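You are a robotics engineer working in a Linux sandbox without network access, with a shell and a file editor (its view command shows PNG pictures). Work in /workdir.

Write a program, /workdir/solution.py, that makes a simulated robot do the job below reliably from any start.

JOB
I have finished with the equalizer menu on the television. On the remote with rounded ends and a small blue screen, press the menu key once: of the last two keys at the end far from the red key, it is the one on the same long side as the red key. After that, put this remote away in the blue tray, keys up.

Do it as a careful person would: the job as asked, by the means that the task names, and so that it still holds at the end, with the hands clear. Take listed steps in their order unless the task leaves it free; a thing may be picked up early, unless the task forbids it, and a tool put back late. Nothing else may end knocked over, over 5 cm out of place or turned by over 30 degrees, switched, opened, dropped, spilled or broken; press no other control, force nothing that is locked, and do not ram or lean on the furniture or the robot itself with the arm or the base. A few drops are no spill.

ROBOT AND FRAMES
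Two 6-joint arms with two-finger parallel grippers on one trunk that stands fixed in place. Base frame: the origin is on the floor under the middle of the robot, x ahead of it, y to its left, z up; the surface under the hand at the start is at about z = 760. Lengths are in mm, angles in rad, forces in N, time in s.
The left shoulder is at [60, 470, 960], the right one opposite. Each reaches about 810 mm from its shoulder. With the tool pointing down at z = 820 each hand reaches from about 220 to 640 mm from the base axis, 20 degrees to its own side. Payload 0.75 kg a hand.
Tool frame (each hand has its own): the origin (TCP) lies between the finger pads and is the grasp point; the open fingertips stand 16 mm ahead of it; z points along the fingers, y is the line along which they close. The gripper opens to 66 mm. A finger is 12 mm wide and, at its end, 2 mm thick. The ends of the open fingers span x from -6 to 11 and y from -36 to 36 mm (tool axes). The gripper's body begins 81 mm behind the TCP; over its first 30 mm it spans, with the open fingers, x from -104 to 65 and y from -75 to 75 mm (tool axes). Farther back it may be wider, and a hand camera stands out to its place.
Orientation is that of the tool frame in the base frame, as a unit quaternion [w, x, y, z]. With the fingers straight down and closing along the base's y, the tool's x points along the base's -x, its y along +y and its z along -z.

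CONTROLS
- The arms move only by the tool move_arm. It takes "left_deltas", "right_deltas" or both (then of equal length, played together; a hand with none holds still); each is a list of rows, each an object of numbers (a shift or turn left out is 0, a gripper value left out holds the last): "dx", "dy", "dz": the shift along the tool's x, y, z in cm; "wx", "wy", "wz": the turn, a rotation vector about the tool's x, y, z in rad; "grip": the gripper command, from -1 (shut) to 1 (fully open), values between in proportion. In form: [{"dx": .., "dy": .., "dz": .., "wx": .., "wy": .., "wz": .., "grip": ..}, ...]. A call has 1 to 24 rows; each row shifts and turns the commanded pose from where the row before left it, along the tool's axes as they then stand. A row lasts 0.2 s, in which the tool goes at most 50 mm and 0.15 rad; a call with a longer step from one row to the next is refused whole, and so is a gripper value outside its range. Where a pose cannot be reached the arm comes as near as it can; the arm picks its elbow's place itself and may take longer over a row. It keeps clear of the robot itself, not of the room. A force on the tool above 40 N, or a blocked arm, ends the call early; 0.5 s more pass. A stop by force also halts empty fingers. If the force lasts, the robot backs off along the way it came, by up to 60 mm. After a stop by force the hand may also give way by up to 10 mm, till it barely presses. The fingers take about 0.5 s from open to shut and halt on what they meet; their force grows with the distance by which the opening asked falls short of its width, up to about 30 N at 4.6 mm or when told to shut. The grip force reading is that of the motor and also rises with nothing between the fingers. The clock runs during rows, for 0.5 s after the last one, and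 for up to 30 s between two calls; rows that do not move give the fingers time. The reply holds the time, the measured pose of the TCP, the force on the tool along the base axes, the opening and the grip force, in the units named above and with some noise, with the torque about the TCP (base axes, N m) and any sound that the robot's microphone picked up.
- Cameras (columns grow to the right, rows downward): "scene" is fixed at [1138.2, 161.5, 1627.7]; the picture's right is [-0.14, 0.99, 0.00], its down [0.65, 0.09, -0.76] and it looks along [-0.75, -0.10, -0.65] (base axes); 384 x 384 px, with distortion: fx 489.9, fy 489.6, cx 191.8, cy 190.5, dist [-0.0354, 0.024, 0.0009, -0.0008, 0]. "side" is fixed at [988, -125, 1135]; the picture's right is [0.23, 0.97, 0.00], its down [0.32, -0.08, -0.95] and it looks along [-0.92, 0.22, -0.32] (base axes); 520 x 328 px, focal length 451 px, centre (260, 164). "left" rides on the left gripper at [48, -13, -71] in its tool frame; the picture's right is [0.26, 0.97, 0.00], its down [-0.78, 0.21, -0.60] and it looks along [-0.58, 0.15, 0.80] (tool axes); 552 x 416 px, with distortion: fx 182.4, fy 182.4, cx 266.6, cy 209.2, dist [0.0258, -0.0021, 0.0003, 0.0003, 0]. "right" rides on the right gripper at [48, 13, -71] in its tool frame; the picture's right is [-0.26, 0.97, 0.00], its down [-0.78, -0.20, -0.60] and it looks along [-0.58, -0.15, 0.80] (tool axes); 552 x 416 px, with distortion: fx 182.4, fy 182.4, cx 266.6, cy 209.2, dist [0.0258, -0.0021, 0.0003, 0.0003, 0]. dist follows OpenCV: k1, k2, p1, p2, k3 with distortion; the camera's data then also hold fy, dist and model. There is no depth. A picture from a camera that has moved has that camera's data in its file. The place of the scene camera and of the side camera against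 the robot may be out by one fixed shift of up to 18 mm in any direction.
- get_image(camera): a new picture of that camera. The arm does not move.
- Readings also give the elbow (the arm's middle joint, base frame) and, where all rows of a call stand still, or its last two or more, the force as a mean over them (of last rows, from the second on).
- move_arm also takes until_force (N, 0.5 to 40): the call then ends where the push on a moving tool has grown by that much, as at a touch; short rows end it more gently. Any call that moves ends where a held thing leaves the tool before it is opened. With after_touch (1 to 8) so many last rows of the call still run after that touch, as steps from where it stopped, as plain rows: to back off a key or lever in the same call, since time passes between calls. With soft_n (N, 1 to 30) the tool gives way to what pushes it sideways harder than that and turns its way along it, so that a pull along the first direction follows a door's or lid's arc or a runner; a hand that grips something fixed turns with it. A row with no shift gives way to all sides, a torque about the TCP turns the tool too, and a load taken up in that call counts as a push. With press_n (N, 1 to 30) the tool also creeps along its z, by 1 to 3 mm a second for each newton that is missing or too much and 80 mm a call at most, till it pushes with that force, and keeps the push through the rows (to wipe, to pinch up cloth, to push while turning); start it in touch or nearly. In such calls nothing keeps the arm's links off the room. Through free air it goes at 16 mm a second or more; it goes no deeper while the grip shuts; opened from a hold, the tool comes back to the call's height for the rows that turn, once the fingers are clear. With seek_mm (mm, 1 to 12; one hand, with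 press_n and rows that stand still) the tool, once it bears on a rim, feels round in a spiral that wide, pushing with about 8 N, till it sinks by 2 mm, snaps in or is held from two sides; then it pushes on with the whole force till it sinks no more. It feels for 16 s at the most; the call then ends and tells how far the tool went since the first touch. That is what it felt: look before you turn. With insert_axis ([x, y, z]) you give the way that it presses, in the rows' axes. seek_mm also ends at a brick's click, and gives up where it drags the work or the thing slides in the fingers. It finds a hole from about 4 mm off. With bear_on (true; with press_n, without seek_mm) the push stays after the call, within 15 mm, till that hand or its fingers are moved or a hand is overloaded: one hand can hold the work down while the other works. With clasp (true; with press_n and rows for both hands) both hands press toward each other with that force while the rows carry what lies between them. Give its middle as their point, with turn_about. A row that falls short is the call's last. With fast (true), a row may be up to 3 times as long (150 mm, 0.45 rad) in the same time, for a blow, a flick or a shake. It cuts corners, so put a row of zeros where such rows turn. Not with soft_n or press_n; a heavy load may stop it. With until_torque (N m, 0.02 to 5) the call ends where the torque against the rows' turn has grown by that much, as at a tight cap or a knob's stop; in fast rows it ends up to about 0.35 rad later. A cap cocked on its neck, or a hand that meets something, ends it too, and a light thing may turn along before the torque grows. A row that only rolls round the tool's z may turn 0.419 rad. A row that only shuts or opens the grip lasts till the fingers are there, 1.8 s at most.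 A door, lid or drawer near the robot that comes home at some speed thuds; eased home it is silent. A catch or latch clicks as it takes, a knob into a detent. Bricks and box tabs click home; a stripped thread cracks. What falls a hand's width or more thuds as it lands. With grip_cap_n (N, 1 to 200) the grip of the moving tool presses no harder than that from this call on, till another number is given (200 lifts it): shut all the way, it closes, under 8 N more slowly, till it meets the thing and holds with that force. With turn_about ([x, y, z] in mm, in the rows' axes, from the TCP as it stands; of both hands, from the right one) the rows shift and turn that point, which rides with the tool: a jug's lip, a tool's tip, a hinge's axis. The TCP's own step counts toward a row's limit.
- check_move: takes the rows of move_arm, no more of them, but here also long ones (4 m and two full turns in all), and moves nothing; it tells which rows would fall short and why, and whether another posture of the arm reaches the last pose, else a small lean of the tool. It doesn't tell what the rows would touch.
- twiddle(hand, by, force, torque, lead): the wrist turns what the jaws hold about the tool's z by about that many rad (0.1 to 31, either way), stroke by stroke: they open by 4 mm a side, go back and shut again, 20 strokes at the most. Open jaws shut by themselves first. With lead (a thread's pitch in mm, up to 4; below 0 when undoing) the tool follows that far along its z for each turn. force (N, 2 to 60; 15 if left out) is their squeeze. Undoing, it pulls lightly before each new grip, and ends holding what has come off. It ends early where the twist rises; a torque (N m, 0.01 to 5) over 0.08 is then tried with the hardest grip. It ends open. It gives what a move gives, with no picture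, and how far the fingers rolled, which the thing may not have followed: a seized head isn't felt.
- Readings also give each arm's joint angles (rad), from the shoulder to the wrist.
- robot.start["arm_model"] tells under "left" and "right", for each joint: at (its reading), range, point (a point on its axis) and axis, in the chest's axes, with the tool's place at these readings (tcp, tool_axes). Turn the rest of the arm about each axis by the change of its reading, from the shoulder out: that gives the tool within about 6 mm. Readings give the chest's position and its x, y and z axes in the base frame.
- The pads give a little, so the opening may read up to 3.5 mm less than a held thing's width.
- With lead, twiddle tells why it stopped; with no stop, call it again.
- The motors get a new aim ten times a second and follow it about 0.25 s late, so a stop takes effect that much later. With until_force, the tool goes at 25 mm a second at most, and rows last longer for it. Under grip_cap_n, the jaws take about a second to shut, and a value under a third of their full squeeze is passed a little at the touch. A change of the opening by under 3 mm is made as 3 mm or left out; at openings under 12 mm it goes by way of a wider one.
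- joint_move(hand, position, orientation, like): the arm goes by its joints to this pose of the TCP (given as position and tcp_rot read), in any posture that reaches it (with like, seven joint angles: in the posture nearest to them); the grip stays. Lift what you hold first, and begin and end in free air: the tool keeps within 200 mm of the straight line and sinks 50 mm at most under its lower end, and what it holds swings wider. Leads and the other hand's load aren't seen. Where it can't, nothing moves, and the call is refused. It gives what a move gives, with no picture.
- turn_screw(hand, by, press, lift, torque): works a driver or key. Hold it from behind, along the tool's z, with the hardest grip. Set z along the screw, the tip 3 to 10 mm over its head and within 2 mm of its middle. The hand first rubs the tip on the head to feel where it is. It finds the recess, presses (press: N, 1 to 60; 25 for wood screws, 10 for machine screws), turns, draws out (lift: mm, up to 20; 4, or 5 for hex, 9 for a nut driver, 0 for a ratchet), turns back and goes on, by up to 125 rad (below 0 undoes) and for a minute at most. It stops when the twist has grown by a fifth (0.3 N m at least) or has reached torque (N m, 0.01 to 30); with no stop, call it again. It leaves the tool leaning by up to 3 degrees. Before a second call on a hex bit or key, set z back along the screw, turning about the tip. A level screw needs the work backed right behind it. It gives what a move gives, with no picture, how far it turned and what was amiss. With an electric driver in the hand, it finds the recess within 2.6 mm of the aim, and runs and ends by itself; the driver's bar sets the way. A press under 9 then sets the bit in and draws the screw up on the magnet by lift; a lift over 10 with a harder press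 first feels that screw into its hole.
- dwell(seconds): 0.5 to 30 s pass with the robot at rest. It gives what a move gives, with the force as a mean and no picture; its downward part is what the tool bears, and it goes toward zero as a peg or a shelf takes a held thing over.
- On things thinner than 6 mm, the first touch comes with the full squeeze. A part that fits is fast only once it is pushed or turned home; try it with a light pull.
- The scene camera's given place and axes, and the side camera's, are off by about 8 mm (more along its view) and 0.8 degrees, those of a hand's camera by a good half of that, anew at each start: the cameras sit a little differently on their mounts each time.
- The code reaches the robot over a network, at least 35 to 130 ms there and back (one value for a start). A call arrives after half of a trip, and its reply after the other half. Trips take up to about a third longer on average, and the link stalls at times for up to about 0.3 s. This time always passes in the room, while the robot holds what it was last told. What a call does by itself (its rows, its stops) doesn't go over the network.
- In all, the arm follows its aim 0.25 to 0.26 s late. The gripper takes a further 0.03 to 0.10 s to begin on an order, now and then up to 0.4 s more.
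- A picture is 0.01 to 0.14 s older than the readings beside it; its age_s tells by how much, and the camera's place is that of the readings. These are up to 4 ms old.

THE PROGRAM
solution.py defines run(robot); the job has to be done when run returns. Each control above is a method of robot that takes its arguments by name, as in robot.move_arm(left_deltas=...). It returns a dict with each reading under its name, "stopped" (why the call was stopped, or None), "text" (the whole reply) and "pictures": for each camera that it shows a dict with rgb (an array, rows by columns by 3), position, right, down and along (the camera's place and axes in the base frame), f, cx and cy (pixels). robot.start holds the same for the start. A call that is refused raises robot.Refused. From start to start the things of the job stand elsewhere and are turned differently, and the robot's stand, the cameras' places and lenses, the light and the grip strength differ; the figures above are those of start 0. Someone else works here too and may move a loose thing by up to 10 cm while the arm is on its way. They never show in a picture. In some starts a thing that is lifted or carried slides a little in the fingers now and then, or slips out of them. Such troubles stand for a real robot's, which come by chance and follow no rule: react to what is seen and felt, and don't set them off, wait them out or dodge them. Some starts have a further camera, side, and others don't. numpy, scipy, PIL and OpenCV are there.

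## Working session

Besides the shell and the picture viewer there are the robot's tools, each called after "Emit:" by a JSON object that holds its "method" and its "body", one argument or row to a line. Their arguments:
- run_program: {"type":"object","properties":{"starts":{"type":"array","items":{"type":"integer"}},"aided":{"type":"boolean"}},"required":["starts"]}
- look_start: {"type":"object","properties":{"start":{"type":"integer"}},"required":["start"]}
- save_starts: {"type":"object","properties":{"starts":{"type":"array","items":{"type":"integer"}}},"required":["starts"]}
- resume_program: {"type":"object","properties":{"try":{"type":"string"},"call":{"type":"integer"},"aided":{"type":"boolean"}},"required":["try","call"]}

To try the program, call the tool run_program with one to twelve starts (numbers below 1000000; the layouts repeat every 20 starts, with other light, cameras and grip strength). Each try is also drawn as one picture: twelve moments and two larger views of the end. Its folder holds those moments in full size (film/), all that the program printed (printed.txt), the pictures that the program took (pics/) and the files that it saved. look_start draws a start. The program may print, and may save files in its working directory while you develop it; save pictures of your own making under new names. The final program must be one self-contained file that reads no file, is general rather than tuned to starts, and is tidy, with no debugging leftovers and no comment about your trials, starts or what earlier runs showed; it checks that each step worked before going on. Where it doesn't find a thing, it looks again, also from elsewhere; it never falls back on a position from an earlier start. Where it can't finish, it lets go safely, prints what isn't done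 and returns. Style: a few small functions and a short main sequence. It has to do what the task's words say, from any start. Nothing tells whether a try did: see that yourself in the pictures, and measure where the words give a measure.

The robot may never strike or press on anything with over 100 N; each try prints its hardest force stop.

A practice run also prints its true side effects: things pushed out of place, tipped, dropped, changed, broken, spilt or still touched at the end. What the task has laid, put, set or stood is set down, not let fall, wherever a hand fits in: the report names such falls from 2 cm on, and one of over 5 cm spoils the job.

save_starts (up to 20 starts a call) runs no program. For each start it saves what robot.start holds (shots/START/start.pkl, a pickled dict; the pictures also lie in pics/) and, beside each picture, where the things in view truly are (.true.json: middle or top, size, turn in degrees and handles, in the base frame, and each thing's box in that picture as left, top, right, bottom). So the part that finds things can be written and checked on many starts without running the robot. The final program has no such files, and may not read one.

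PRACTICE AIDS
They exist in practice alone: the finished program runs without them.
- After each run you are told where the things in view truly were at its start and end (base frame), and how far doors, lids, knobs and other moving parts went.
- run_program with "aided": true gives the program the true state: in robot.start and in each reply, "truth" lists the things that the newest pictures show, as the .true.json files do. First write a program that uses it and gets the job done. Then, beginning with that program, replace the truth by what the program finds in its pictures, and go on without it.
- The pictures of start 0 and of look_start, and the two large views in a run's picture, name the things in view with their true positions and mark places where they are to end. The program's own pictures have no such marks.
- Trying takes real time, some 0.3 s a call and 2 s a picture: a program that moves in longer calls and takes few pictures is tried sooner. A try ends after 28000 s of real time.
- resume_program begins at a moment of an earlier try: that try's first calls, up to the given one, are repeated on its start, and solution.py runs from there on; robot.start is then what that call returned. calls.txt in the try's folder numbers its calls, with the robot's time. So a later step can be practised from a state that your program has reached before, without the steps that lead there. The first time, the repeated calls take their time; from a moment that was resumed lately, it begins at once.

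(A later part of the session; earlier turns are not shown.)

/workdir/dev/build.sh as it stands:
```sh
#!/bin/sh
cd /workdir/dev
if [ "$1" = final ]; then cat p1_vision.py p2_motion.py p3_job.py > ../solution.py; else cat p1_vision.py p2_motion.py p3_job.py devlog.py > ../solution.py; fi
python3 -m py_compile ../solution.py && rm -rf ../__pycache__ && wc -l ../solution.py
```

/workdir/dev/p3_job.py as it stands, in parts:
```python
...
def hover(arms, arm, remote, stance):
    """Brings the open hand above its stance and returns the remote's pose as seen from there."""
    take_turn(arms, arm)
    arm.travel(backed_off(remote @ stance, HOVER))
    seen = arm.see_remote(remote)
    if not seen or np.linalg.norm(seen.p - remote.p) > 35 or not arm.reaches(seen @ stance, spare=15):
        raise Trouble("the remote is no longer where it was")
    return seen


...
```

Emit:
{"method": "run_program", "body": {
  "starts": [0,1,6,12,13]
}}

```text
start 0: the program ran to its end; ended at 113 s after 91 calls; force stops 0; side effects: none; picture: runs/017_start0/film.png
truly, at the start (base frame, mm): universal remote menu key middle [391.0, -126.0, 779.0], slid to -0.0 (shut 0.0, open 1.0); universal remote middle [418.0, -67.0, 769.0], turned -13.0 degrees; blue parts tray top [380.0, 180.0, 764.0], turned 0.0 degrees; parts tray middle [380.0, 180.0, 785.0], turned 0.0 degrees; universal remote power key middle [422.0, 6.0, 779.0], slid to -0.0 (shut 0.0, open 1.0); universal remote source key middle [447.0, 0.0, 779.0], slid to -0.0 (shut 0.0, open 1.0); universal remote aspect key middle [401.0, -75.0, 779.0], slid to -0.0 (shut 0.0, open 1.0); universal remote up key middle [415.0, -79.0, 779.0], slid to -0.0 (shut 0.0, open 1.0); universal remote quieter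 key middle [393.0, -106.0, 779.0], slid to -0.0 (shut 0.0, open 1.0); universal remote left key middle [397.0, -91.0, 779.0], slid to -0.0 (shut 0.0, open 1.0); universal remote mute key middle [416.0, -132.0, 779.0], slid to -0.0 (shut 0.0, open 1.0); universal remote down key middle [408.0, -110.0, 779.0], slid to -0.0 (shut 0.0, open 1.0); universal remote av key middle [430.0, -82.0, 779.0], slid to -0.0 (shut 0.0, open 1.0); universal remote louder key middle [422.0, -113.0, 779.0], slid to -0.0 (shut 0.0, open 1.0); universal remote right key middle [426.0, -98.0, 779.0], slid to -0.0 (shut 0.0, open 1.0); television plug middle [629.0, 76.0, 857.0], turned -78.0 degrees
truly, at the end (base frame, mm): universal remote menu key middle [374.0, 113.0, 783.0], slid to -0.0 (shut 0.0, open 1.0); universal remote middle [386.0, 177.0, 773.0], turned 1.0 degrees; blue parts tray top [380.0, 180.0, 764.0], turned 0.0 degrees; universal remote power key middle [372.0, 249.0, 783.0], slid to -0.0 (shut 0.0, open 1.0); universal remote source key middle [398.0, 249.0, 783.0], slid to -0.0 (shut 0.0, open 1.0); universal remote aspect key middle [371.0, 165.0, 783.0], slid to -0.0 (shut 0.0, open 1.0); parts tray middle [380.0, 180.0, 785.0], turned 0.0 degrees; universal remote up key middle [386.0, 165.0, 783.0], slid to -0.0 (shut 0.0, open 1.0); universal remote av key middle [401.0, 165.0, 783.0], slid to -0.0 (shut 0.0, open 1.0); light pen plug middle [486.0, -249.0, 767.0], turned 0.0 degrees; universal remote left key middle [371.0, 149.0, 783.0], slid to -0.0 (shut 0.0, open 1.0); universal remote right key middle [401.0, 149.0, 783.0], slid to -0.0 (shut 0.0, open 1.0); universal remote quieter key middle [371.0, 133.0, 783.0], slid to -0.0 (shut 0.0, open 1.0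); universal remote down key middle [386.0, 133.0, 783.0], slid to -0.0 (shut 0.0, open 1.0); universal remote louder key middle [401.0, 133.0, 783.0], slid to -0.0 (shut 0.0, open 1.0); power board switch middle [565.0, 373.0, 796.0], turned to 12.0 degrees (shut -12.0, open 12.0)
truly, parts that move: universal remote menu key slides from 0 (shut) to 1 (open) mm: -0 at the start, -0 to -0 on the way, -0 at the end; universal remote power key slides from 0 (shut) to 1 (open) mm: -0 at the start, -0 to -0 on the way, -0 at the end; universal remote source key slides from 0 (shut) to 1 (open) mm: -0 at the start, -0 to -0 on the way, -0 at the end; universal remote aspect key slides from 0 (shut) to 1 (open) mm: -0 at the start, -0 to -0 on the way, -0 at the end; universal remote up key slides from 0 (shut) to 1 (open) mm: -0 at the start, -0 to -0 on the way, -0 at the end; universal remote quieter key slides from 0 (shut) to 1 (open) mm: -0 at the start, -0 to -0 on the way, -0 at the end; universal remote left key slides from 0 (shut) to 1 (open) mm: -0 at the start, -0 to -0 on the way, -0 at the end; universal remote mute key slides from 0 (shut) to 1 (open) mm: -0 at the start, -0 to -0 on the way, -0 at the end
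fake press_menu_key [-3. 26.  0.]
fake put_away [-53.  35.   0.]
fake tray [70.  5.  0.]
Trouble: the remote is no longer where it was
Done: press the menu key once
Done: lay the remote in the tray, keys up
Done: take the hands away

start 1: the program ran to its end; ended at 95 s after 69 calls; force stops 0; side effects: none; picture: runs/017_start1/film.png
truly, at the start (base frame, mm): universal remote menu key middle [341.0, -120.0, 779.0], slid to -0.0 (shut 0.0, open 1.0); universal remote middle [339.0, -55.0, 769.0], turned 14.0 degrees; blue parts tray top [380.0, 180.0, 764.0], turned 0.0 degrees; universal remote quieter key middle [335.0, -101.0, 779.0], slid to -0.0 (shut 0.0, open 1.0); universal remote down key middle [349.0, -98.0, 779.0], slid to -0.0 (shut 0.0, open 1.0); universal remote mute key middle [367.0, -114.0, 779.0], slid to -0.0 (shut 0.0, open 1.0); universal remote left key middle [331.0, -86.0, 779.0], slid to -0.0 (shut 0.0, open 1.0); universal remote louder key middle [364.0, -94.0, 779.0], slid to -0.0 (shut 0.0, open 1.0); universal remote right key middle [360.0, -79.0, 779.0], slid to -0.0 (shut 0.0, open 1.0); universal remote aspect key middle [327.0, -70.0, 779.0], slid to -0.0 (shut 0.0, open 1.0); universal remote up key middle [342.0, -67.0, 779.0], slid to -0.0 (shut 0.0, open 1.0); parts tray middle [380.0, 180.0, 785.0], turned 0.0 degrees; universal remote av key middle [356.0, -63.0, 779.0], slid to -0.0 (shut 0.0, open 1.0); universal remote power key middle [309.0, 12.0, 779.0], slid to -0.0 (shut 0.0, open 1.0); universal remote source key middle [335.0, 18.0, 779.0], slid to -0.0 (shut 0.0, open 1.0); power adapter middle [598.0, 203.0, 811.0], turned -78.0 degrees
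truly, at the end (base frame, mm): universal remote menu key middle [382.0, 107.0, 783.0], slid to -0.0 (shut 0.0, open 1.0); universal remote middle [394.0, 171.0, 773.0], turned 1.0 degrees; blue parts tray top [380.0, 180.0, 764.0], turned 0.0 degrees; universal remote power key middle [379.0, 243.0, 783.0], slid to -0.0 (shut 0.0, open 1.0); universal remote source key middle [405.0, 243.0, 783.0], slid to -0.0 (shut 0.0, open 1.0); parts tray middle [380.0, 180.0, 785.0], turned 0.0 degrees; universal remote aspect key middle [379.0, 159.0, 783.0], slid to -0.0 (shut 0.0, open 1.0); light pen plug middle [486.0, -249.0, 767.0], turned 0.0 degrees; universal remote up key middle [394.0, 159.0, 783.0], slid to -0.0 (shut 0.0, open 1.0); universal remote av key middle [409.0, 159.0, 783.0], slid to -0.0 (shut 0.0, open 1.0); universal remote left key middle [379.0, 143.0, 783.0], slid to -0.0 (shut 0.0, open 1.0); universal remote right key middle [409.0, 143.0, 783.0], slid to -0.0 (shut 0.0, open 1.0); universal remote quieter key middle [380.0, 127.0, 783.0], slid to -0.0 (shut 0.0, open 1.0); universal remote down key middle [395.0, 127.0, 783.0], slid to -0.0 (shut 0.0, open 1.0); universal remote louder key middle [410.0, 127.0, 783.0], slid to -0.0 (shut 0.0, open 1.0); light pen middle [526.0, -345.0, 767.0], turned -90.0 degrees
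truly, parts that move: universal remote menu key slides from 0 (shut) to 1 (open) mm: -0 at the start, -0 to -0 on the way, -0 at the end; universal remote quieter key slides from 0 (shut) to 1 (open) mm: -0 at the start, -0 to -0 on the way, -0 at the end; universal remote down key slides from 0 (shut) to 1 (open) mm: -0 at the start, -0 to -0 on the way, -0 at the end; universal remote mute key slides from 0 (shut) to 1 (open) mm: -0 at the start, -0 to -0 on the way, -0 at the end; universal remote left key slides from 0 (shut) to 1 (open) mm: -0 at the start, -0 to -0 on the way, -0 at the end; universal remote louder key slides from 0 (shut) to 1 (open) mm: -0 at the start, -0 to -0 on the way, -0 at the end; universal remote right key slides from 0 (shut) to 1 (open) mm: -0 at the start, -0 to -0 on the way, -0 at the end; universal remote aspect key slides from 0 (shut) to 1 (open) mm: -0 at the start, -0 to -0 on the way, -0 at the end
fake press_menu_key [ 49. -64.   0.]
Trouble: the remote is no longer where it was
fake put_away [19. 21.  0.]
fake tray [ 2. 70.  0.]
Trouble: the remote is no longer where it was
Done: press the menu key once
Done: lay the remote in the tray, keys up
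Done: take the hands away

start 6: the program ran to its end; ended at 70 s after 59 calls; force stops 0; side effects: none; picture: runs/017_start6/film.png
truly, at the start (base frame, mm): universal remote menu key middle [323.0, 26.0, 779.0], slid to -0.0 (shut 0.0, open 1.0); universal remote middle [291.0, 83.0, 769.0], turned 40.0 degrees; blue parts tray top [380.0, 380.0, 764.0], turned 0.0 degrees; universal remote quieter key middle [308.0, 40.0, 779.0], slid to -0.0 (shut 0.0, open 1.0); universal remote left key middle [298.0, 52.0, 779.0], slid to -0.0 (shut 0.0, open 1.0); universal remote aspect key middle [287.0, 64.0, 779.0], slid to -0.0 (shut 0.0, open 1.0); universal remote down key middle [320.0, 49.0, 779.0], slid to -0.0 (shut 0.0, open 1.0); universal remote up key middle [299.0, 74.0, 779.0], slid to -0.0 (shut 0.0, open 1.0); universal remote louder key middle [331.0, 59.0, 779.0], slid to -0.0 (shut 0.0, open 1.0); universal remote right key middle [321.0, 71.0, 779.0], slid to -0.0 (shut 0.0, open 1.0); universal remote mute key middle [342.0, 43.0, 779.0], slid to -0.0 (shut 0.0, open 1.0); universal remote av key middle [310.0, 84.0, 779.0], slid to -0.0 (shut 0.0, open 1.0); universal remote power key middle [234.0, 129.0, 779.0], slid to -0.0 (shut 0.0, open 1.0); universal remote source key middle [254.0, 146.0, 779.0], slid to -0.0 (shut 0.0, open 1.0); parts tray middle [380.0, 380.0, 785.0], turned 0.0 degrees; light pen plug middle [486.0, -49.0, 767.0], turned 0.0 degrees
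truly, at the end (base frame, mm): universal remote menu key middle [372.0, 315.0, 783.0], slid to -0.0 (shut 0.0, open 1.0); universal remote middle [382.0, 380.0, 773.0], turned 3.0 degrees; blue parts tray top [380.0, 380.0, 764.0], turned 0.0 degrees; universal remote quieter key middle [369.0, 335.0, 783.0], slid to -0.0 (shut 0.0, open 1.0); universal remote left key middle [368.0, 351.0, 783.0], slid to -0.0 (shut 0.0, open 1.0); universal remote aspect key middle [368.0, 367.0, 783.0], slid to -0.0 (shut 0.0, open 1.0); universal remote down key middle [384.0, 336.0, 783.0], slid to -0.0 (shut 0.0, open 1.0); universal remote up key middle [383.0, 368.0, 783.0], slid to -0.0 (shut 0.0, open 1.0); universal remote mute key middle [398.0, 316.0, 783.0], slid to -0.0 (shut 0.0, open 1.0); universal remote louder key middle [399.0, 337.0, 783.0], slid to -0.0 (shut 0.0, open 1.0); universal remote right key middle [398.0, 353.0, 783.0], slid to -0.0 (shut 0.0, open 1.0); universal remote av key middle [398.0, 368.0, 783.0], slid to -0.0 (shut 0.0, open 1.0); parts tray middle [380.0, 380.0, 785.0], turned 0.0 degrees; universal remote power key middle [365.0, 451.0, 783.0], slid to -0.0 (shut 0.0, open 1.0); universal remote source key middle [391.0, 452.0, 783.0], slid to -0.0 (shut 0.0, open 1.0); light pen cord middle [499.0, -307.0, 763.0]
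truly, parts that move: universal remote menu key slides from 0 (shut) to 1 (open) mm: -0 at the start, -0 to -0 on the way, -0 at the end; universal remote quieter key slides from 0 (shut) to 1 (open) mm: -0 at the start, -0 to -0 on the way, -0 at the end; universal remote left key slides from 0 (shut) to 1 (open) mm: -0 at the start, -0 to -0 on the way, -0 at the end; universal remote aspect key slides from 0 (shut) to 1 (open) mm: -0 at the start, -0 to -0 on the way, -0 at the end; universal remote down key slides from 0 (shut) to 1 (open) mm: -0 at the start, -0 to -0 on the way, -0 at the end; universal remote up key slides from 0 (shut) to 1 (open) mm: -0 at the start, -0 to -0 on the way, -0 at the end; universal remote louder key slides from 0 (shut) to 1 (open) mm: -0 at the start, -0 to -0 on the way, -0 at the end; universal remote right key slides from 0 (shut) to 1 (open) mm: -0 at the start, -0 to -0 on the way, -0 at the end
fake press_menu_key [19. 58.  0.]
Trouble: the remote is no longer where it was
fake put_away [ 17. -23.   0.]
fake tray [-68.  17.   0.]
Done: press the menu key once
Done: lay the remote in the tray, keys up
Done: take the hands away

start 12: the program ran to its end; ended at 108 s after 94 calls; force stops 0; side effects: none; picture: runs/017_start12/film.png
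truly, at the start (base frame, mm): universal remote menu key middle [449.0, -194.0, 779.0], slid to -0.0 (shut 0.0, open 1.0); universal remote middle [466.0, -131.0, 769.0], turned -3.0 degrees; blue parts tray top [430.0, 130.0, 764.0], turned 0.0 degrees; universal remote quieter key middle [449.0, -174.0, 779.0], slid to -0.0 (shut 0.0, open 1.0); universal remote left key middle [449.0, -158.0, 779.0], slid to -0.0 (shut 0.0, open 1.0); universal remote aspect key middle [450.0, -142.0, 779.0], slid to -0.0 (shut 0.0, open 1.0); universal remote down key middle [464.0, -175.0, 779.0], slid to -0.0 (shut 0.0, open 1.0); universal remote mute key middle [475.0, -196.0, 779.0], slid to -0.0 (shut 0.0, open 1.0); universal remote up key middle [465.0, -143.0, 779.0], slid to -0.0 (shut 0.0, open 1.0); universal remote louder key middle [478.0, -176.0, 779.0], slid to -0.0 (shut 0.0, open 1.0); parts tray middle [430.0, 130.0, 785.0], turned 0.0 degrees; universal remote right key middle [479.0, -160.0, 779.0], slid to -0.0 (shut 0.0, open 1.0); universal remote av key middle [480.0, -144.0, 779.0], slid to -0.0 (shut 0.0, open 1.0); universal remote power key middle [457.0, -58.0, 779.0], slid to -0.0 (shut 0.0, open 1.0); universal remote source key middle [483.0, -60.0, 779.0], slid to -0.0 (shut 0.0, open 1.0); light pen plug middle [536.0, -299.0, 767.0], turned 0.0 degrees
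truly, at the end (base frame, mm): universal remote menu key middle [424.0, 52.0, 783.0], slid to -0.0 (shut 0.0, open 1.0); universal remote middle [437.0, 116.0, 773.0], turned 0.0 degrees; blue parts tray top [430.0, 130.0, 764.0], turned 0.0 degrees; universal remote power key middle [424.0, 188.0, 783.0], slid to -0.0 (shut 0.0, open 1.0); universal remote source key middle [450.0, 188.0, 783.0], slid to -0.0 (shut 0.0, open 1.0); light pen plug middle [536.0, -299.0, 767.0], turned 0.0 degrees; parts tray middle [430.0, 130.0, 785.0], turned 0.0 degrees; universal remote aspect key middle [422.0, 104.0, 783.0], slid to -0.0 (shut 0.0, open 1.0); universal remote up key middle [437.0, 104.0, 783.0], slid to -0.0 (shut 0.0, open 1.0); universal remote av key middle [452.0, 104.0, 783.0], slid to -0.0 (shut 0.0, open 1.0); universal remote left key middle [422.0, 88.0, 783.0], slid to -0.0 (shut 0.0, open 1.0); universal remote right key middle [452.0, 88.0, 783.0], slid to -0.0 (shut 0.0, open 1.0); universal remote quieter key middle [422.0, 72.0, 783.0], slid to -0.0 (shut 0.0, open 1.0); power board switch middle [615.0, 323.0, 796.0], turned to 12.0 degrees (shut -12.0, open 12.0); universal remote down key middle [437.0, 72.0, 783.0], slid to -0.0 (shut 0.0, open 1.0); light pen middle [576.0, -395.0, 767.0], turned -90.0 degrees
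truly, parts that move: universal remote menu key slides from 0 (shut) to 1 (open) mm: -0 at the start, -0 to -0 on the way, -0 at the end; universal remote quieter key slides from 0 (shut) to 1 (open) mm: -0 at the start, -0 to -0 on the way, -0 at the end; universal remote left key slides from 0 (shut) to 1 (open) mm: -0 at the start, -0 to -0 on the way, -0 at the end; universal remote aspect key slides from 0 (shut) to 1 (open) mm: -0 at the start, -0 to -0 on the way, -0 at the end; universal remote down key slides from 0 (shut) to 1 (open) mm: -0 at the start, -0 to -0 on the way, -0 at the end; universal remote mute key slides from 0 (shut) to 1 (open) mm: -0 at the start, -0 to -0 on the way, -0 at the end; universal remote up key slides from 0 (shut) to 1 (open) mm: -0 at the start, -0 to -0 on the way, -0 at the end; universal remote louder key slides from 0 (shut) to 1 (open) mm: -0 at the start, -0 to -0 on the way, -0 at the end
fake press_menu_key [92. 18.  0.]
Trouble: the remote is no longer where it was
fake put_away [-27. -68.   0.]
Trouble: the remote is no longer where it was
fake tray [-63.  31.   0.]
Done: press the menu key once
Done: lay the remote in the tray, keys up
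Done: take the hands away

start 13: the program ran to its end; ended at 121 s after 111 calls; force stops 0; side effects: none; picture: runs/017_start13/film.png
truly, at the start (base frame, mm): universal remote menu key middle [440.0, -159.0, 779.0], slid to -0.0 (shut 0.0, open 1.0); universal remote middle [404.0, -104.0, 769.0], turned 45.0 degrees; blue parts tray top [430.0, 130.0, 764.0], turned 0.0 degrees; parts tray middle [430.0, 130.0, 785.0], turned 0.0 degrees; universal remote aspect key middle [402.0, -123.0, 779.0], slid to -0.0 (shut 0.0, open 1.0); universal remote power key middle [344.0, -62.0, 779.0], slid to -0.0 (shut 0.0, open 1.0); universal remote left key middle [413.0, -135.0, 779.0], slid to -0.0 (shut 0.0, open 1.0); universal remote up key middle [412.0, -113.0, 779.0], slid to -0.0 (shut 0.0, open 1.0); universal remote quieter key middle [424.0, -146.0, 779.0], slid to -0.0 (shut 0.0, open 1.0); universal remote source key middle [362.0, -44.0, 779.0], slid to -0.0 (shut 0.0, open 1.0); universal remote av key middle [423.0, -102.0, 779.0], slid to -0.0 (shut 0.0, open 1.0); universal remote down key middle [435.0, -135.0, 779.0], slid to -0.0 (shut 0.0, open 1.0); universal remote right key middle [434.0, -113.0, 779.0], slid to -0.0 (shut 0.0, open 1.0); universal remote louder key middle [446.0, -125.0, 779.0], slid to -0.0 (shut 0.0, open 1.0); universal remote mute key middle [458.0, -140.0, 779.0], slid to -0.0 (shut 0.0, open 1.0); power adapter middle [648.0, 153.0, 811.0], turned -78.0 degrees
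truly, at the end (base frame, mm): universal remote menu key middle [431.0, 53.0, 783.0], slid to -0.0 (shut 0.0, open 1.0); universal remote middle [443.0, 117.0, 773.0], turned 1.0 degrees; blue parts tray top [430.0, 130.0, 764.0], turned 0.0 degrees; universal remote power key middle [429.0, 189.0, 783.0], slid to -0.0 (shut 0.0, open 1.0); universal remote source key middle [455.0, 189.0, 783.0], slid to -0.0 (shut 0.0, open 1.0); light pen plug middle [536.0, -299.0, 767.0], turned 0.0 degrees; parts tray middle [430.0, 130.0, 785.0], turned 0.0 degrees; universal remote aspect key middle [428.0, 105.0, 783.0], slid to -0.0 (shut 0.0, open 1.0); universal remote up key middle [443.0, 105.0, 783.0], slid to -0.0 (shut 0.0, open 1.0); universal remote av key middle [458.0, 105.0, 783.0], slid to -0.0 (shut 0.0, open 1.0); universal remote left key middle [428.0, 89.0, 783.0], slid to -0.0 (shut 0.0, open 1.0); universal remote right key middle [458.0, 89.0, 783.0], slid to -0.0 (shut 0.0, open 1.0); universal remote quieter key middle [428.0, 73.0, 783.0], slid to -0.0 (shut 0.0, open 1.0); power board switch middle [615.0, 323.0, 796.0], turned to 12.0 degrees (shut -12.0, open 12.0); universal remote down key middle [443.0, 73.0, 783.0], slid to -0.0 (shut 0.0, open 1.0); light pen middle [576.0, -395.0, 767.0], turned -90.0 degrees
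truly, parts that move: universal remote menu key slides from 0 (shut) to 1 (open) mm: -0 at the start, -0 to -0 on the way, -0 at the end; universal remote aspect key slides from 0 (shut) to 1 (open) mm: -0 at the start, -0 to -0 on the way, -0 at the end; universal remote power key slides from 0 (shut) to 1 (open) mm: -0 at the start, -0 to -0 on the way, -0 at the end; universal remote left key slides from 0 (shut) to 1 (open) mm: -0 at the start, -0 to -0 on the way, -0 at the end; universal remote up key slides from 0 (shut) to 1 (open) mm: -0 at the start, -0 to -0 on the way, -0 at the end; universal remote quieter key slides from 0 (shut) to 1 (open) mm: -0 at the start, -0 to -0 on the way, -0 at the end; universal remote source key slides from 0 (shut) to 1 (open) mm: -0 at the start, -0 to -0 on the way, -0 at the end; universal remote av key slides from 0 (shut) to 1 (open) mm: -0 at the start, -0 to -0 on the way, -0 at the end
fake press_menu_key [43. 39.  0.]
Trouble: the remote is no longer where it was
fake put_away [-28. -32.   0.]
Trouble: the remote is no longer where it was
fake tray [-63.  31.   0.]
Trouble: stopped in row 3 (left hand): the held thing left the tool; the commanded pose is now the measured one
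Done: press the menu key once
Done: lay the remote in the tray, keys up
Done: take the hands away
```

```bash
cd /workdir/dev && sed -i 's/np.linalg.norm(seen.p - remote.p) > 35/np.linalg.norm(seen.p - remote.p) > 40/' p3_job.py && ./build.sh final && ls ../runs/017_start13 ../runs/017_start13/film && head -20 ../runs/017_start13/calls.txt && sed -n '/^# -* steps/,$p' ../solution.py
```

```text
926 ../solution.py
../runs/017_start13:
calls.txt
film
film.png
log.pkl
pics
printed.txt
solution.py

../runs/017_start13/film:
00_0s.png
01_13s.png
02_23s.png
03_34s.png
04_47s.png
05_58s.png
06_68s.png
07_79s.png
08_88s.png
09_100s.png
10_111s.png
11_121s.png
1 0.1 s get_image
2 3.6 s move_arm
3 6.8 s move_arm
4 6.8 s get_image
5 9.0 s move_arm
6 9.1 s get_image
7 11.1 s move_arm
8 11.2 s get_image
9 12.6 s move_arm
10 13.5 s move_arm
11 13.6 s get_image
12 14.6 s move_arm
13 14.7 s get_image
14 15.8 s move_arm
15 15.8 s get_image
16 16.8 s move_arm
17 16.9 s get_image
18 17.9 s move_arm
19 17.9 s get_image
20 20.3 s move_arm
# ---------------------------------------------------------------- steps

def hover(arms, arm, remote, stance):
    """Brings the open hand above its stance and returns the remote's pose as seen from there."""
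    take_turn(arms, arm)
    arm.travel(backed_off(remote @ stance, HOVER))
    seen = arm.see_remote(remote)
    if not seen or np.linalg.norm(seen.p - remote.p) > 40 or not arm.reaches(seen @ stance, spare=15):
        raise Trouble("the remote is no longer where it was")
    return seen


def close_in(arm, remote, stance, last_gap, within):
    """Lowers the hand to the last gap short of its stance, looking at each step, and returns the remote's pose.

    It never goes back up, so that the joints' friction holds it back by the same amount throughout.
    """
    arm.move(backed_off(remote @ stance, 65))
    for _ in range(8):
        seen = arm.see_remote(remote)
        if not seen or np.linalg.norm(seen.p - remote.p) > 15:
            raise Trouble("the remote is no longer where it was")
        remote = seen
        *aside, ahead = ((remote @ stance).inverse() @ arm.tool).p
        if -ahead < last_gap + 3 and np.all(np.abs(aside) < within):
            return remote
        gap = min(-ahead, max(-0.63 * ahead, last_gap))
        arm.shift(backed_off(remote @ stance, gap).p - arm.tool.p)
    raise Trouble("the hand did not line up with the remote")


def press_menu_key(arms):
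    remote, _ = find_remote(arms)
    arm, stance = press_stance(arms, remote)
    remote = hover(arms, arm, remote, stance)
    arm.grip(-1.0)
    remote = close_in(arm, remote, stance, 10, within=(3, 3))
    was_lit = screen_is_lit(arm.view, remote)
    if not arm.tap((remote @ stance).p - arm.tool.p):
        remote = arm.see_remote(remote) or remote
        if was_lit or not screen_is_lit(arm.view, remote):
            raise Trouble("the menu key did not click and the screen did not light up")
    return True


def pick_up(arms, arm, remote, stance, height):
    """Grips the remote and lifts it that high over the table. Returns the z at which its key tops are carried."""
    remote = close_in(arm, hover(arms, arm, remote, stance), stance, 19, within=(8, 4))
    arm.picked_at = hand = remote @ stance
    for _ in range(2):
        if arm.tool.p[2] > hand.p[2] + 2.5:
            arm.shift(hand.p - arm.tool.p, 12)
    if arm.tool.p[2] > hand.p[2] + 4:
        raise Trouble("the fingers did not get down beside the remote")
    arm.grip(-1.0)
    if not arm.holding:
        raise Trouble("the fingers did not close on the remote")
    z = height + (remote.p[2] if lies_flat(remote) else TABLE_Z + REMOTE_HEIGHT)
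    arm.steer(hand.shifted((z - remote.p[2]) * UP))
    return z


def stance_now(arm, stance):
    """The stance as it is now, since the remote may slide in the fingers."""
    if not arm.holding:
        raise Trouble("the remote slipped out of the fingers")
    remote, _ = fit_remote(arm.look(), arm.tool @ stance.inverse(), reach=18, firmness=15)
    return remote.inverse() @ arm.tool if remote else stance


def carry(arm, stance, place, z):
    """Takes the held remote level over the place and returns the stance."""
    stance = stance_now(arm, stance)
    held = arm.tool @ stance.inverse()
    if held.tilt > 0.09 or held.p[2] < z - 8:
        arm.steer(level(*held.p[:2], z, held.yaw) @ stance)
    arm.steer(level(*place.p[:2], z, place.yaw) @ stance)
    return stance


def set_down(arm, hand):
    """Lowers the held remote until it sinks no more, with the hand at about this pose, and lets go."""
    arm.move(Pose([*hand.p[:2], arm.aim.p[2] - SLACK], hand.R), 15)
    for _ in range(5):
        height = arm.tool.p[2]
        arm.feel_down(max(height - hand.p[2], 0) + 28)
        if not arm.holding:
            raise Trouble("the remote slipped out of the fingers")
        if arm.tool.p[2] > height - 2:
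            break
    if arm.tool.p[2] > hand.p[2] + 20:
        raise Trouble("something is under the remote")
    arm.withdraw()


def carry_to_tray(arms, arm, remote, stance, guess):
    """Lays the remote in the tray. The scene camera shows whether the tray is moved meanwhile."""
    tray = measure_tray(arms, arm, guess)
    before = scene_tray(arms, guess)
    z = pick_up(arms, arm, remote, stance, OVER_RIM)
    for _ in range(3):
        held = arm.tool @ stance.inverse()
        place = place_in_tray(arm, stance, held, tray)
        if not place:
            break
        for spot in way_in(arm, stance, held, place):
            stance = carry(arm, stance, spot, z)
        now = before and scene_tray(arms, before)
        if not now or np.linalg.norm(now.p - before.p) < 10:
            return set_down(arm, place @ stance_now(arm, stance))
        tray, before = tray @ before.inverse() @ now, now
    raise Trouble("the hand does not get over the tray")


def hand_over(arms, giver, remote, tray):
    """Moves the remote low over the table to where the arm nearest to the tray reaches it."""
    take_turn(arms, giver)
    giver.overlook([400, 0])
    tray = giver.see_tray(tray) or tray
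    remote = fit_remote(giver.view, remote, reach=18)[0] or remote
    _, stance = easiest_grip([giver], remote)
    place = handover_place(giver, stance, nearest_first(arms, tray.p)[0], remote, tray)
    on_table = lies_flat(remote) and not over_tray(remote, tray)
    z = pick_up(arms, giver, remote, stance, OVER_TABLE if on_table else OVER_RIM)
    stance = carry(giver, stance, place, z)
    set_down(giver, place @ stance_now(giver, stance))


def put_away(arms):
    """Takes the remote to the tray or a part of the way, and tells whether it has been laid in it.

    A remote that fell into the tray is taken up again and laid down in its middle.
    """
    for arm in arms:
        arm.withdraw()
    remote, _ = find_remote(arms)
    tray = find_tray(arms)
    for arm, stance in grips(arms, remote, TRAY_GRIPS):
        if place_in_tray(arm, stance, remote, tray):
            carry_to_tray(arms, arm, remote, stance, tray)
            remote, witness = find_remote(arms)
            return lies_in_tray(remote, witness.view)
    giver, _ = easiest_grip(arms, remote)
    hand_over(arms, giver, remote, tray)
    return False


def clear_hands(arms):
    for arm in arms:
        arm.park()
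    return True


def let_go(arm):
    """Sets down what the hand holds, where it came from if the way is free, and takes the open hand up."""
    if arm.holding:
        with contextlib.suppress(Trouble):
            above = arm.picked_at.shifted(OVER_RIM * UP)
            arm.steer(Pose([*arm.tool.p[:2], above.p[2]], arm.tool.R))
            arm.steer(above)
        set_down(arm, Pose([*arm.tool.p[:2], arm.picked_at.p[2]], arm.tool.R))
    arm.withdraw()


def persist(step, arms, tries):
    """Repeats the step until it tells that it is done, and lets go after each trouble."""
    troubles = (Trouble, arms[0].robot.Refused)
    for _ in range(tries):
        try:
            if step(arms):
                return True
        except troubles as trouble:
            print("Trouble:", trouble)
            for arm in arms:
                with contextlib.suppress(*troubles):
                    let_go(arm)
    return False


def run(robot):
    arms = [Arm(robot, side) for side in SHOULDERS]
    pressed = persist(press_menu_key, arms, 6)
    laid = pressed and persist(put_away, arms, 14)
    clear = persist(clear_hands, arms, 2)
    for done, part in [(pressed, "press the menu key once"), (laid, "lay the remote in the tray, keys up"),
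                       (clear, "take the hands away")]:
        print("Done:" if done else "Not done:", part)
```

View /workdir/runs/015_start225/film.png

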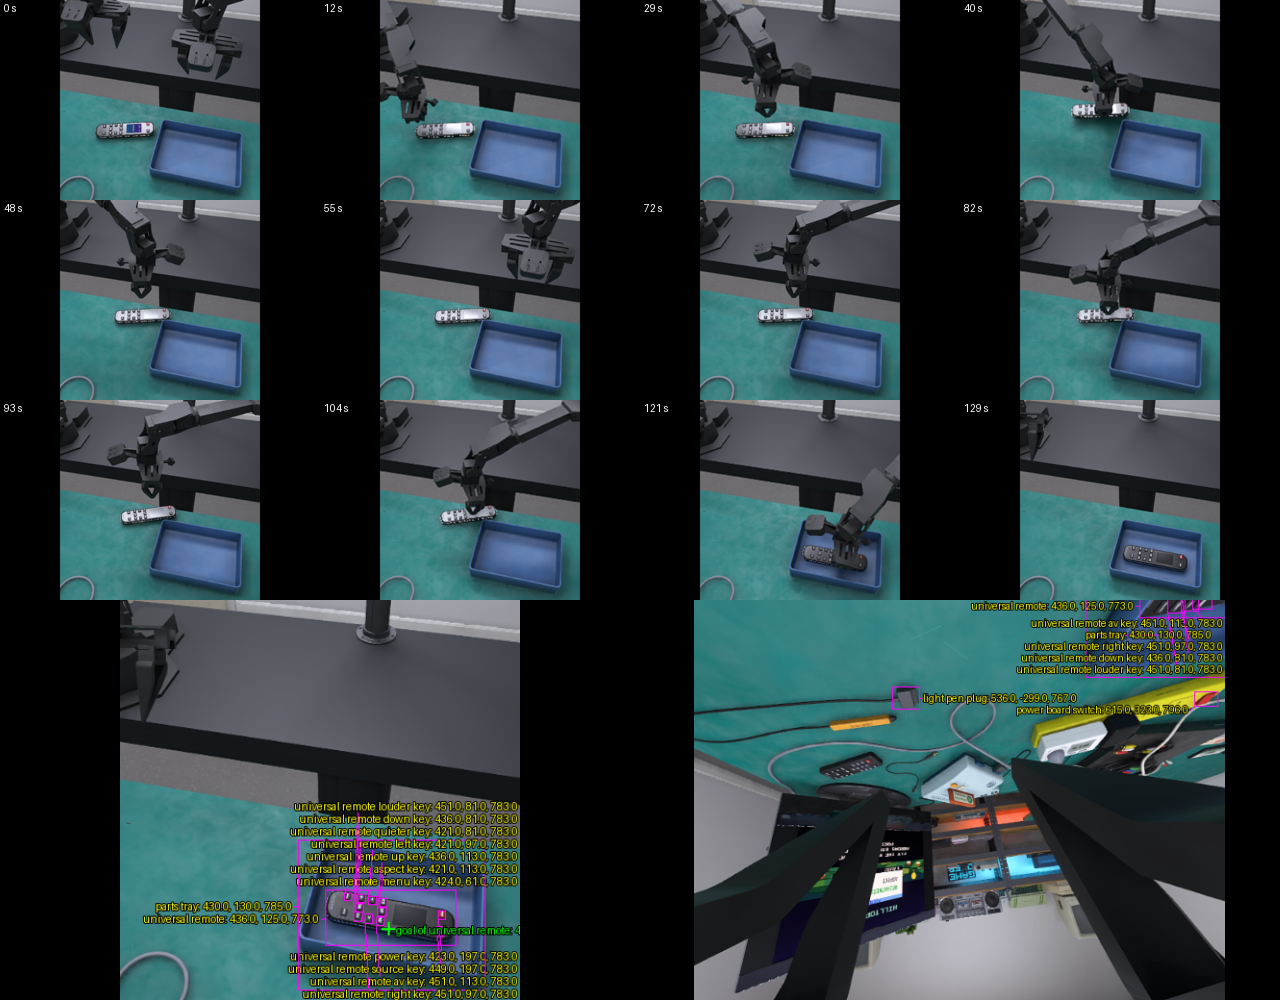

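```bash
cd /workdir && grep -n "#" solution.py; grep -n -E "open\(|pickle|truth|import " solution.py; cp solution.py dev/final_candidate.py
```

```text
20:# The remote's frame: origin in the middle at the height of the key tops, y toward the red key.
27:# The tray's frame: origin in the middle of its underside, y along its length.
30:# The middle of the fingertips in the tool frame, and half of their width.
36:REACH, MOST_ROLL = 558.0, 2.6       # shoulder to wrist, and the wrist's roll either way
37:SLACK = 28.0                        # how far the aim goes before the tool turns from up to down
43:# Grips as (lean in degrees, offset from the middle): those that fit into the tray, and those that reach farther.
50:# ---------------------------------------------------------------- geometry
125:# ---------------------------------------------------------------- pictures
395:# ---------------------------------------------------------------- arms
564:# ---------------------------------------------------------------- finding
634:# ---------------------------------------------------------------- planning
635:# A stance is the hand's pose in the remote's frame.
740:# ---------------------------------------------------------------- steps
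7:import contextlib
8:import itertools
10:import cv2
11:import numpy as np
12:from scipy.ndimage import distance_transform_edt, label, map_coordinates
13:from scipy.optimize import least_squares
14:from scipy.spatial import ConvexHull
15:from scipy.spatial.transform import Rotation
```

Emit:
{"method": "run_program", "body": {
  "starts": [1000,1001,1002,1003,1004,1005,1006,1007,1008,1009]
}}

```text
start 1000: the program ran to its end; ended at 93 s after 75 calls; force stops 0; side effects: none; picture: runs/018_start1000/film.png
truly, at the start (base frame, mm): universal remote menu key middle [391.0, -126.0, 779.0], slid to -0.0 (shut 0.0, open 1.0); universal remote middle [418.0, -67.0, 769.0], turned -13.0 degrees; blue parts tray top [380.0, 180.0, 764.0], turned 0.0 degrees; universal remote mute key middle [416.0, -132.0, 779.0], slid to -0.0 (shut 0.0, open 1.0); universal remote quieter key middle [393.0, -106.0, 779.0], slid to -0.0 (shut 0.0, open 1.0); universal remote down key middle [408.0, -110.0, 779.0], slid to -0.0 (shut 0.0, open 1.0); universal remote louder key middle [422.0, -113.0, 779.0], slid to -0.0 (shut 0.0, open 1.0); universal remote left key middle [397.0, -91.0, 779.0], slid to -0.0 (shut 0.0, open 1.0); universal remote right key middle [426.0, -98.0, 779.0], slid to -0.0 (shut 0.0, open 1.0); parts tray middle [380.0, 180.0, 785.0], turned 0.0 degrees; universal remote aspect key middle [401.0, -75.0, 779.0], slid to -0.0 (shut 0.0, open 1.0); universal remote up key middle [415.0, -79.0, 779.0], slid to -0.0 (shut 0.0, open 1.0); universal remote av key middle [430.0, -82.0, 779.0], slid to -0.0 (shut 0.0, open 1.0); universal remote power key middle [422.0, 6.0, 779.0], slid to -0.0 (shut 0.0, open 1.0); light pen plug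 middle [486.0, -249.0, 767.0], turned 0.0 degrees; universal remote source key middle [447.0, 0.0, 779.0], slid to -0.0 (shut 0.0, open 1.0)
truly, at the end (base frame, mm): universal remote menu key middle [381.0, 114.0, 783.0], slid to -0.0 (shut 0.0, open 1.0); universal remote middle [393.0, 178.0, 773.0], turned 1.0 degrees; blue parts tray top [380.0, 180.0, 764.0], turned 0.0 degrees; universal remote power key middle [378.0, 249.0, 783.0], slid to -0.0 (shut 0.0, open 1.0); universal remote source key middle [404.0, 250.0, 783.0], slid to -0.0 (shut 0.0, open 1.0); parts tray middle [380.0, 180.0, 785.0], turned 0.0 degrees; universal remote aspect key middle [378.0, 165.0, 783.0], slid to -0.0 (shut 0.0, open 1.0); universal remote up key middle [393.0, 166.0, 783.0], slid to -0.0 (shut 0.0, open 1.0); universal remote av key middle [408.0, 166.0, 783.0], slid to -0.0 (shut 0.0, open 1.0); universal remote left key middle [378.0, 149.0, 783.0], slid to -0.0 (shut 0.0, open 1.0); universal remote right key middle [408.0, 150.0, 783.0], slid to -0.0 (shut 0.0, open 1.0); universal remote quieter key middle [378.0, 133.0, 783.0], slid to -0.0 (shut 0.0, open 1.0); light pen plug middle [486.0, -249.0, 767.0], turned 0.0 degrees; universal remote down key middle [393.0, 134.0, 783.0], slid to -0.0 (shut 0.0, open 1.0); universal remote louder key middle [408.0, 134.0, 783.0], slid to -0.0 (shut 0.0, open 1.0); light pen middle [526.0, -345.0, 767.0], turned -90.0 degrees
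truly, parts that move: universal remote menu key slides from 0 (shut) to 1 (open) mm: -0 at the start, -0 to -0 on the way, -0 at the end; universal remote mute key slides from 0 (shut) to 1 (open) mm: -0 at the start, -0 to -0 on the way, -0 at the end; universal remote quieter key slides from 0 (shut) to 1 (open) mm: -0 at the start, -0 to -0 on the way, -0 at the end; universal remote down key slides from 0 (shut) to 1 (open) mm: -0 at the start, -0 to -0 on the way, -0 at the end; universal remote louder key slides from 0 (shut) to 1 (open) mm: -0 at the start, -0 to -0 on the way, -0 at the end; universal remote left key slides from 0 (shut) to 1 (open) mm: -0 at the start, -0 to -0 on the way, -0 at the end; universal remote right key slides from 0 (shut) to 1 (open) mm: -0 at the start, -0 to -0 on the way, -0 at the end; universal remote aspect key slides from 0 (shut) to 1 (open) mm: -0 at the start, -0 to -0 on the way, -0 at the end
Trouble: stopped in row 5 (right hand): the held thing left the tool; the commanded pose is now the measured one
Done: press the menu key once
Done: lay the remote in the tray, keys up
Done: take the hands away

start 1001: the program ran to its end; ended at 56 s after 51 calls; force stops 0; side effects: none; picture: runs/018_start1001/film.png
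truly, at the start (base frame, mm): universal remote menu key middle [341.0, -120.0, 779.0], slid to -0.0 (shut 0.0, open 1.0); universal remote middle [339.0, -55.0, 769.0], turned 14.0 degrees; blue parts tray top [380.0, 180.0, 764.0], turned 0.0 degrees; universal remote mute key middle [367.0, -114.0, 779.0], slid to -0.0 (shut 0.0, open 1.0); universal remote louder key middle [364.0, -94.0, 779.0], slid to -0.0 (shut 0.0, open 1.0); universal remote down key middle [349.0, -98.0, 779.0], slid to -0.0 (shut 0.0, open 1.0); universal remote quieter key middle [335.0, -101.0, 779.0], slid to -0.0 (shut 0.0, open 1.0); universal remote right key middle [360.0, -79.0, 779.0], slid to -0.0 (shut 0.0, open 1.0); universal remote left key middle [331.0, -86.0, 779.0], slid to -0.0 (shut 0.0, open 1.0); universal remote av key middle [356.0, -63.0, 779.0], slid to -0.0 (shut 0.0, open 1.0); universal remote up key middle [342.0, -67.0, 779.0], slid to -0.0 (shut 0.0, open 1.0); universal remote aspect key middle [327.0, -70.0, 779.0], slid to -0.0 (shut 0.0, open 1.0); light pen plug middle [486.0, -249.0, 767.0], turned 0.0 degrees; universal remote source key middle [335.0, 18.0, 779.0], slid to -0.0 (shut 0.0, open 1.0); universal remote power key middle [309.0, 12.0, 779.0], slid to -0.0 (shut 0.0, open 1.0); parts tray middle [380.0, 180.0, 785.0], turned 0.0 degrees
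truly, at the end (base frame, mm): universal remote menu key middle [373.0, 107.0, 783.0], slid to -0.0 (shut 0.0, open 1.0); universal remote middle [385.0, 171.0, 773.0], turned 1.0 degrees; blue parts tray top [380.0, 180.0, 764.0], turned 0.0 degrees; universal remote power key middle [371.0, 243.0, 783.0], slid to -0.0 (shut 0.0, open 1.0); universal remote source key middle [397.0, 243.0, 783.0], slid to -0.0 (shut 0.0, open 1.0); parts tray middle [380.0, 180.0, 785.0], turned 0.0 degrees; universal remote aspect key middle [370.0, 159.0, 783.0], slid to -0.0 (shut 0.0, open 1.0); universal remote up key middle [385.0, 159.0, 783.0], slid to -0.0 (shut 0.0, open 1.0); universal remote av key middle [400.0, 159.0, 783.0], slid to -0.0 (shut 0.0, open 1.0); universal remote left key middle [371.0, 143.0, 783.0], slid to -0.0 (shut 0.0, open 1.0); universal remote right key middle [401.0, 143.0, 783.0], slid to -0.0 (shut 0.0, open 1.0); universal remote quieter key middle [371.0, 127.0, 783.0], slid to -0.0 (shut 0.0, open 1.0); light pen plug middle [486.0, -249.0, 767.0], turned 0.0 degrees; universal remote down key middle [386.0, 127.0, 783.0], slid to -0.0 (shut 0.0, open 1.0); universal remote louder key middle [401.0, 127.0, 783.0], slid to -0.0 (shut 0.0, open 1.0); light pen middle [526.0, -345.0, 767.0], turned -90.0 degrees
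truly, parts that move: universal remote menu key slides from 0 (shut) to 1 (open) mm: -0 at the start, -0 to -0 on the way, -0 at the end; universal remote mute key slides from 0 (shut) to 1 (open) mm: -0 at the start, -0 to -0 on the way, -0 at the end; universal remote louder key slides from 0 (shut) to 1 (open) mm: -0 at the start, -0 to -0 on the way, -0 at the end; universal remote down key slides from 0 (shut) to 1 (open) mm: -0 at the start, -0 to -0 on the way, -0 at the end; universal remote quieter key slides from 0 (shut) to 1 (open) mm: -0 at the start, -0 to -0 on the way, -0 at the end; universal remote right key slides from 0 (shut) to 1 (open) mm: -0 at the start, -0 to -0 on the way, -0 at the end; universal remote left key slides from 0 (shut) to 1 (open) mm: -0 at the start, -0 to -0 on the way, -0 at the end; universal remote av key slides from 0 (shut) to 1 (open) mm: -0 at the start, -0 to -0 on the way, -0 at the end
Done: press the menu key once
Done: lay the remote in the tray, keys up
Done: take the hands away

start 1002: the program ran to its end; ended at 94 s after 80 calls; force stops 0; side effects: none; picture: runs/018_start1002/film.png
truly, at the start (base frame, mm): universal remote menu key middle [335.0, -108.0, 779.0], slid to -0.0 (shut 0.0, open 1.0); universal remote middle [383.0, -64.0, 769.0], turned -36.0 degrees; blue parts tray top [430.0, 180.0, 764.0], turned 0.0 degrees; universal remote mute key middle [356.0, -124.0, 779.0], slid to -0.0 (shut 0.0, open 1.0); universal remote down key middle [357.0, -100.0, 779.0], slid to -0.0 (shut 0.0, open 1.0); universal remote louder key middle [369.0, -109.0, 779.0], slid to -0.0 (shut 0.0, open 1.0); universal remote quieter key middle [345.0, -91.0, 779.0], slid to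 -0.0 (shut 0.0, open 1.0); universal remote right key middle [379.0, -96.0, 779.0], slid to -0.0 (shut 0.0, open 1.0); universal remote left key middle [354.0, -78.0, 779.0], slid to -0.0 (shut 0.0, open 1.0); universal remote up key middle [376.0, -74.0, 779.0], slid to -0.0 (shut 0.0, open 1.0); universal remote av key middle [388.0, -83.0, 779.0], slid to -0.0 (shut 0.0, open 1.0); universal remote aspect key middle [364.0, -65.0, 779.0], slid to -0.0 (shut 0.0, open 1.0); parts tray middle [430.0, 180.0, 785.0], turned 0.0 degrees; universal remote power key middle [415.0, 2.0, 779.0], slid to -0.0 (shut 0.0, open 1.0); universal remote source key middle [436.0, -13.0, 779.0], slid to -0.0 (shut 0.0, open 1.0); light pen plug middle [536.0, -249.0, 767.0], turned 0.0 degrees
truly, at the end (base frame, mm): universal remote menu key middle [426.0, 111.0, 783.0], slid to -0.0 (shut 0.0, open 1.0); universal remote middle [437.0, 175.0, 773.0], turned 2.0 degrees; blue parts tray top [430.0, 180.0, 764.0], turned 0.0 degrees; universal remote power key middle [421.0, 247.0, 783.0], slid to -0.0 (shut 0.0, open 1.0); universal remote source key middle [447.0, 248.0, 783.0], slid to -0.0 (shut 0.0, open 1.0); universal remote aspect key middle [422.0, 163.0, 783.0], slid to -0.0 (shut 0.0, open 1.0); parts tray middle [430.0, 180.0, 785.0], turned 0.0 degrees; universal remote up key middle [437.0, 163.0, 783.0], slid to -0.0 (shut 0.0, open 1.0); universal remote left key middle [423.0, 147.0, 783.0], slid to -0.0 (shut 0.0, open 1.0); universal remote av key middle [452.0, 164.0, 783.0], slid to -0.0 (shut 0.0, open 1.0); universal remote quieter key middle [423.0, 131.0, 783.0], slid to -0.0 (shut 0.0, open 1.0); universal remote right key middle [453.0, 148.0, 783.0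], slid to -0.0 (shut 0.0, open 1.0); universal remote down key middle [438.0, 131.0, 783.0], slid to -0.0 (shut 0.0, open 1.0); universal remote louder key middle [453.0, 132.0, 783.0], slid to -0.0 (shut 0.0, open 1.0); light pen plug middle [536.0, -249.0, 767.0], turned 0.0 degrees; universal remote mute key middle [452.0, 112.0, 783.0], slid to -0.0 (shut 0.0, open 1.0)
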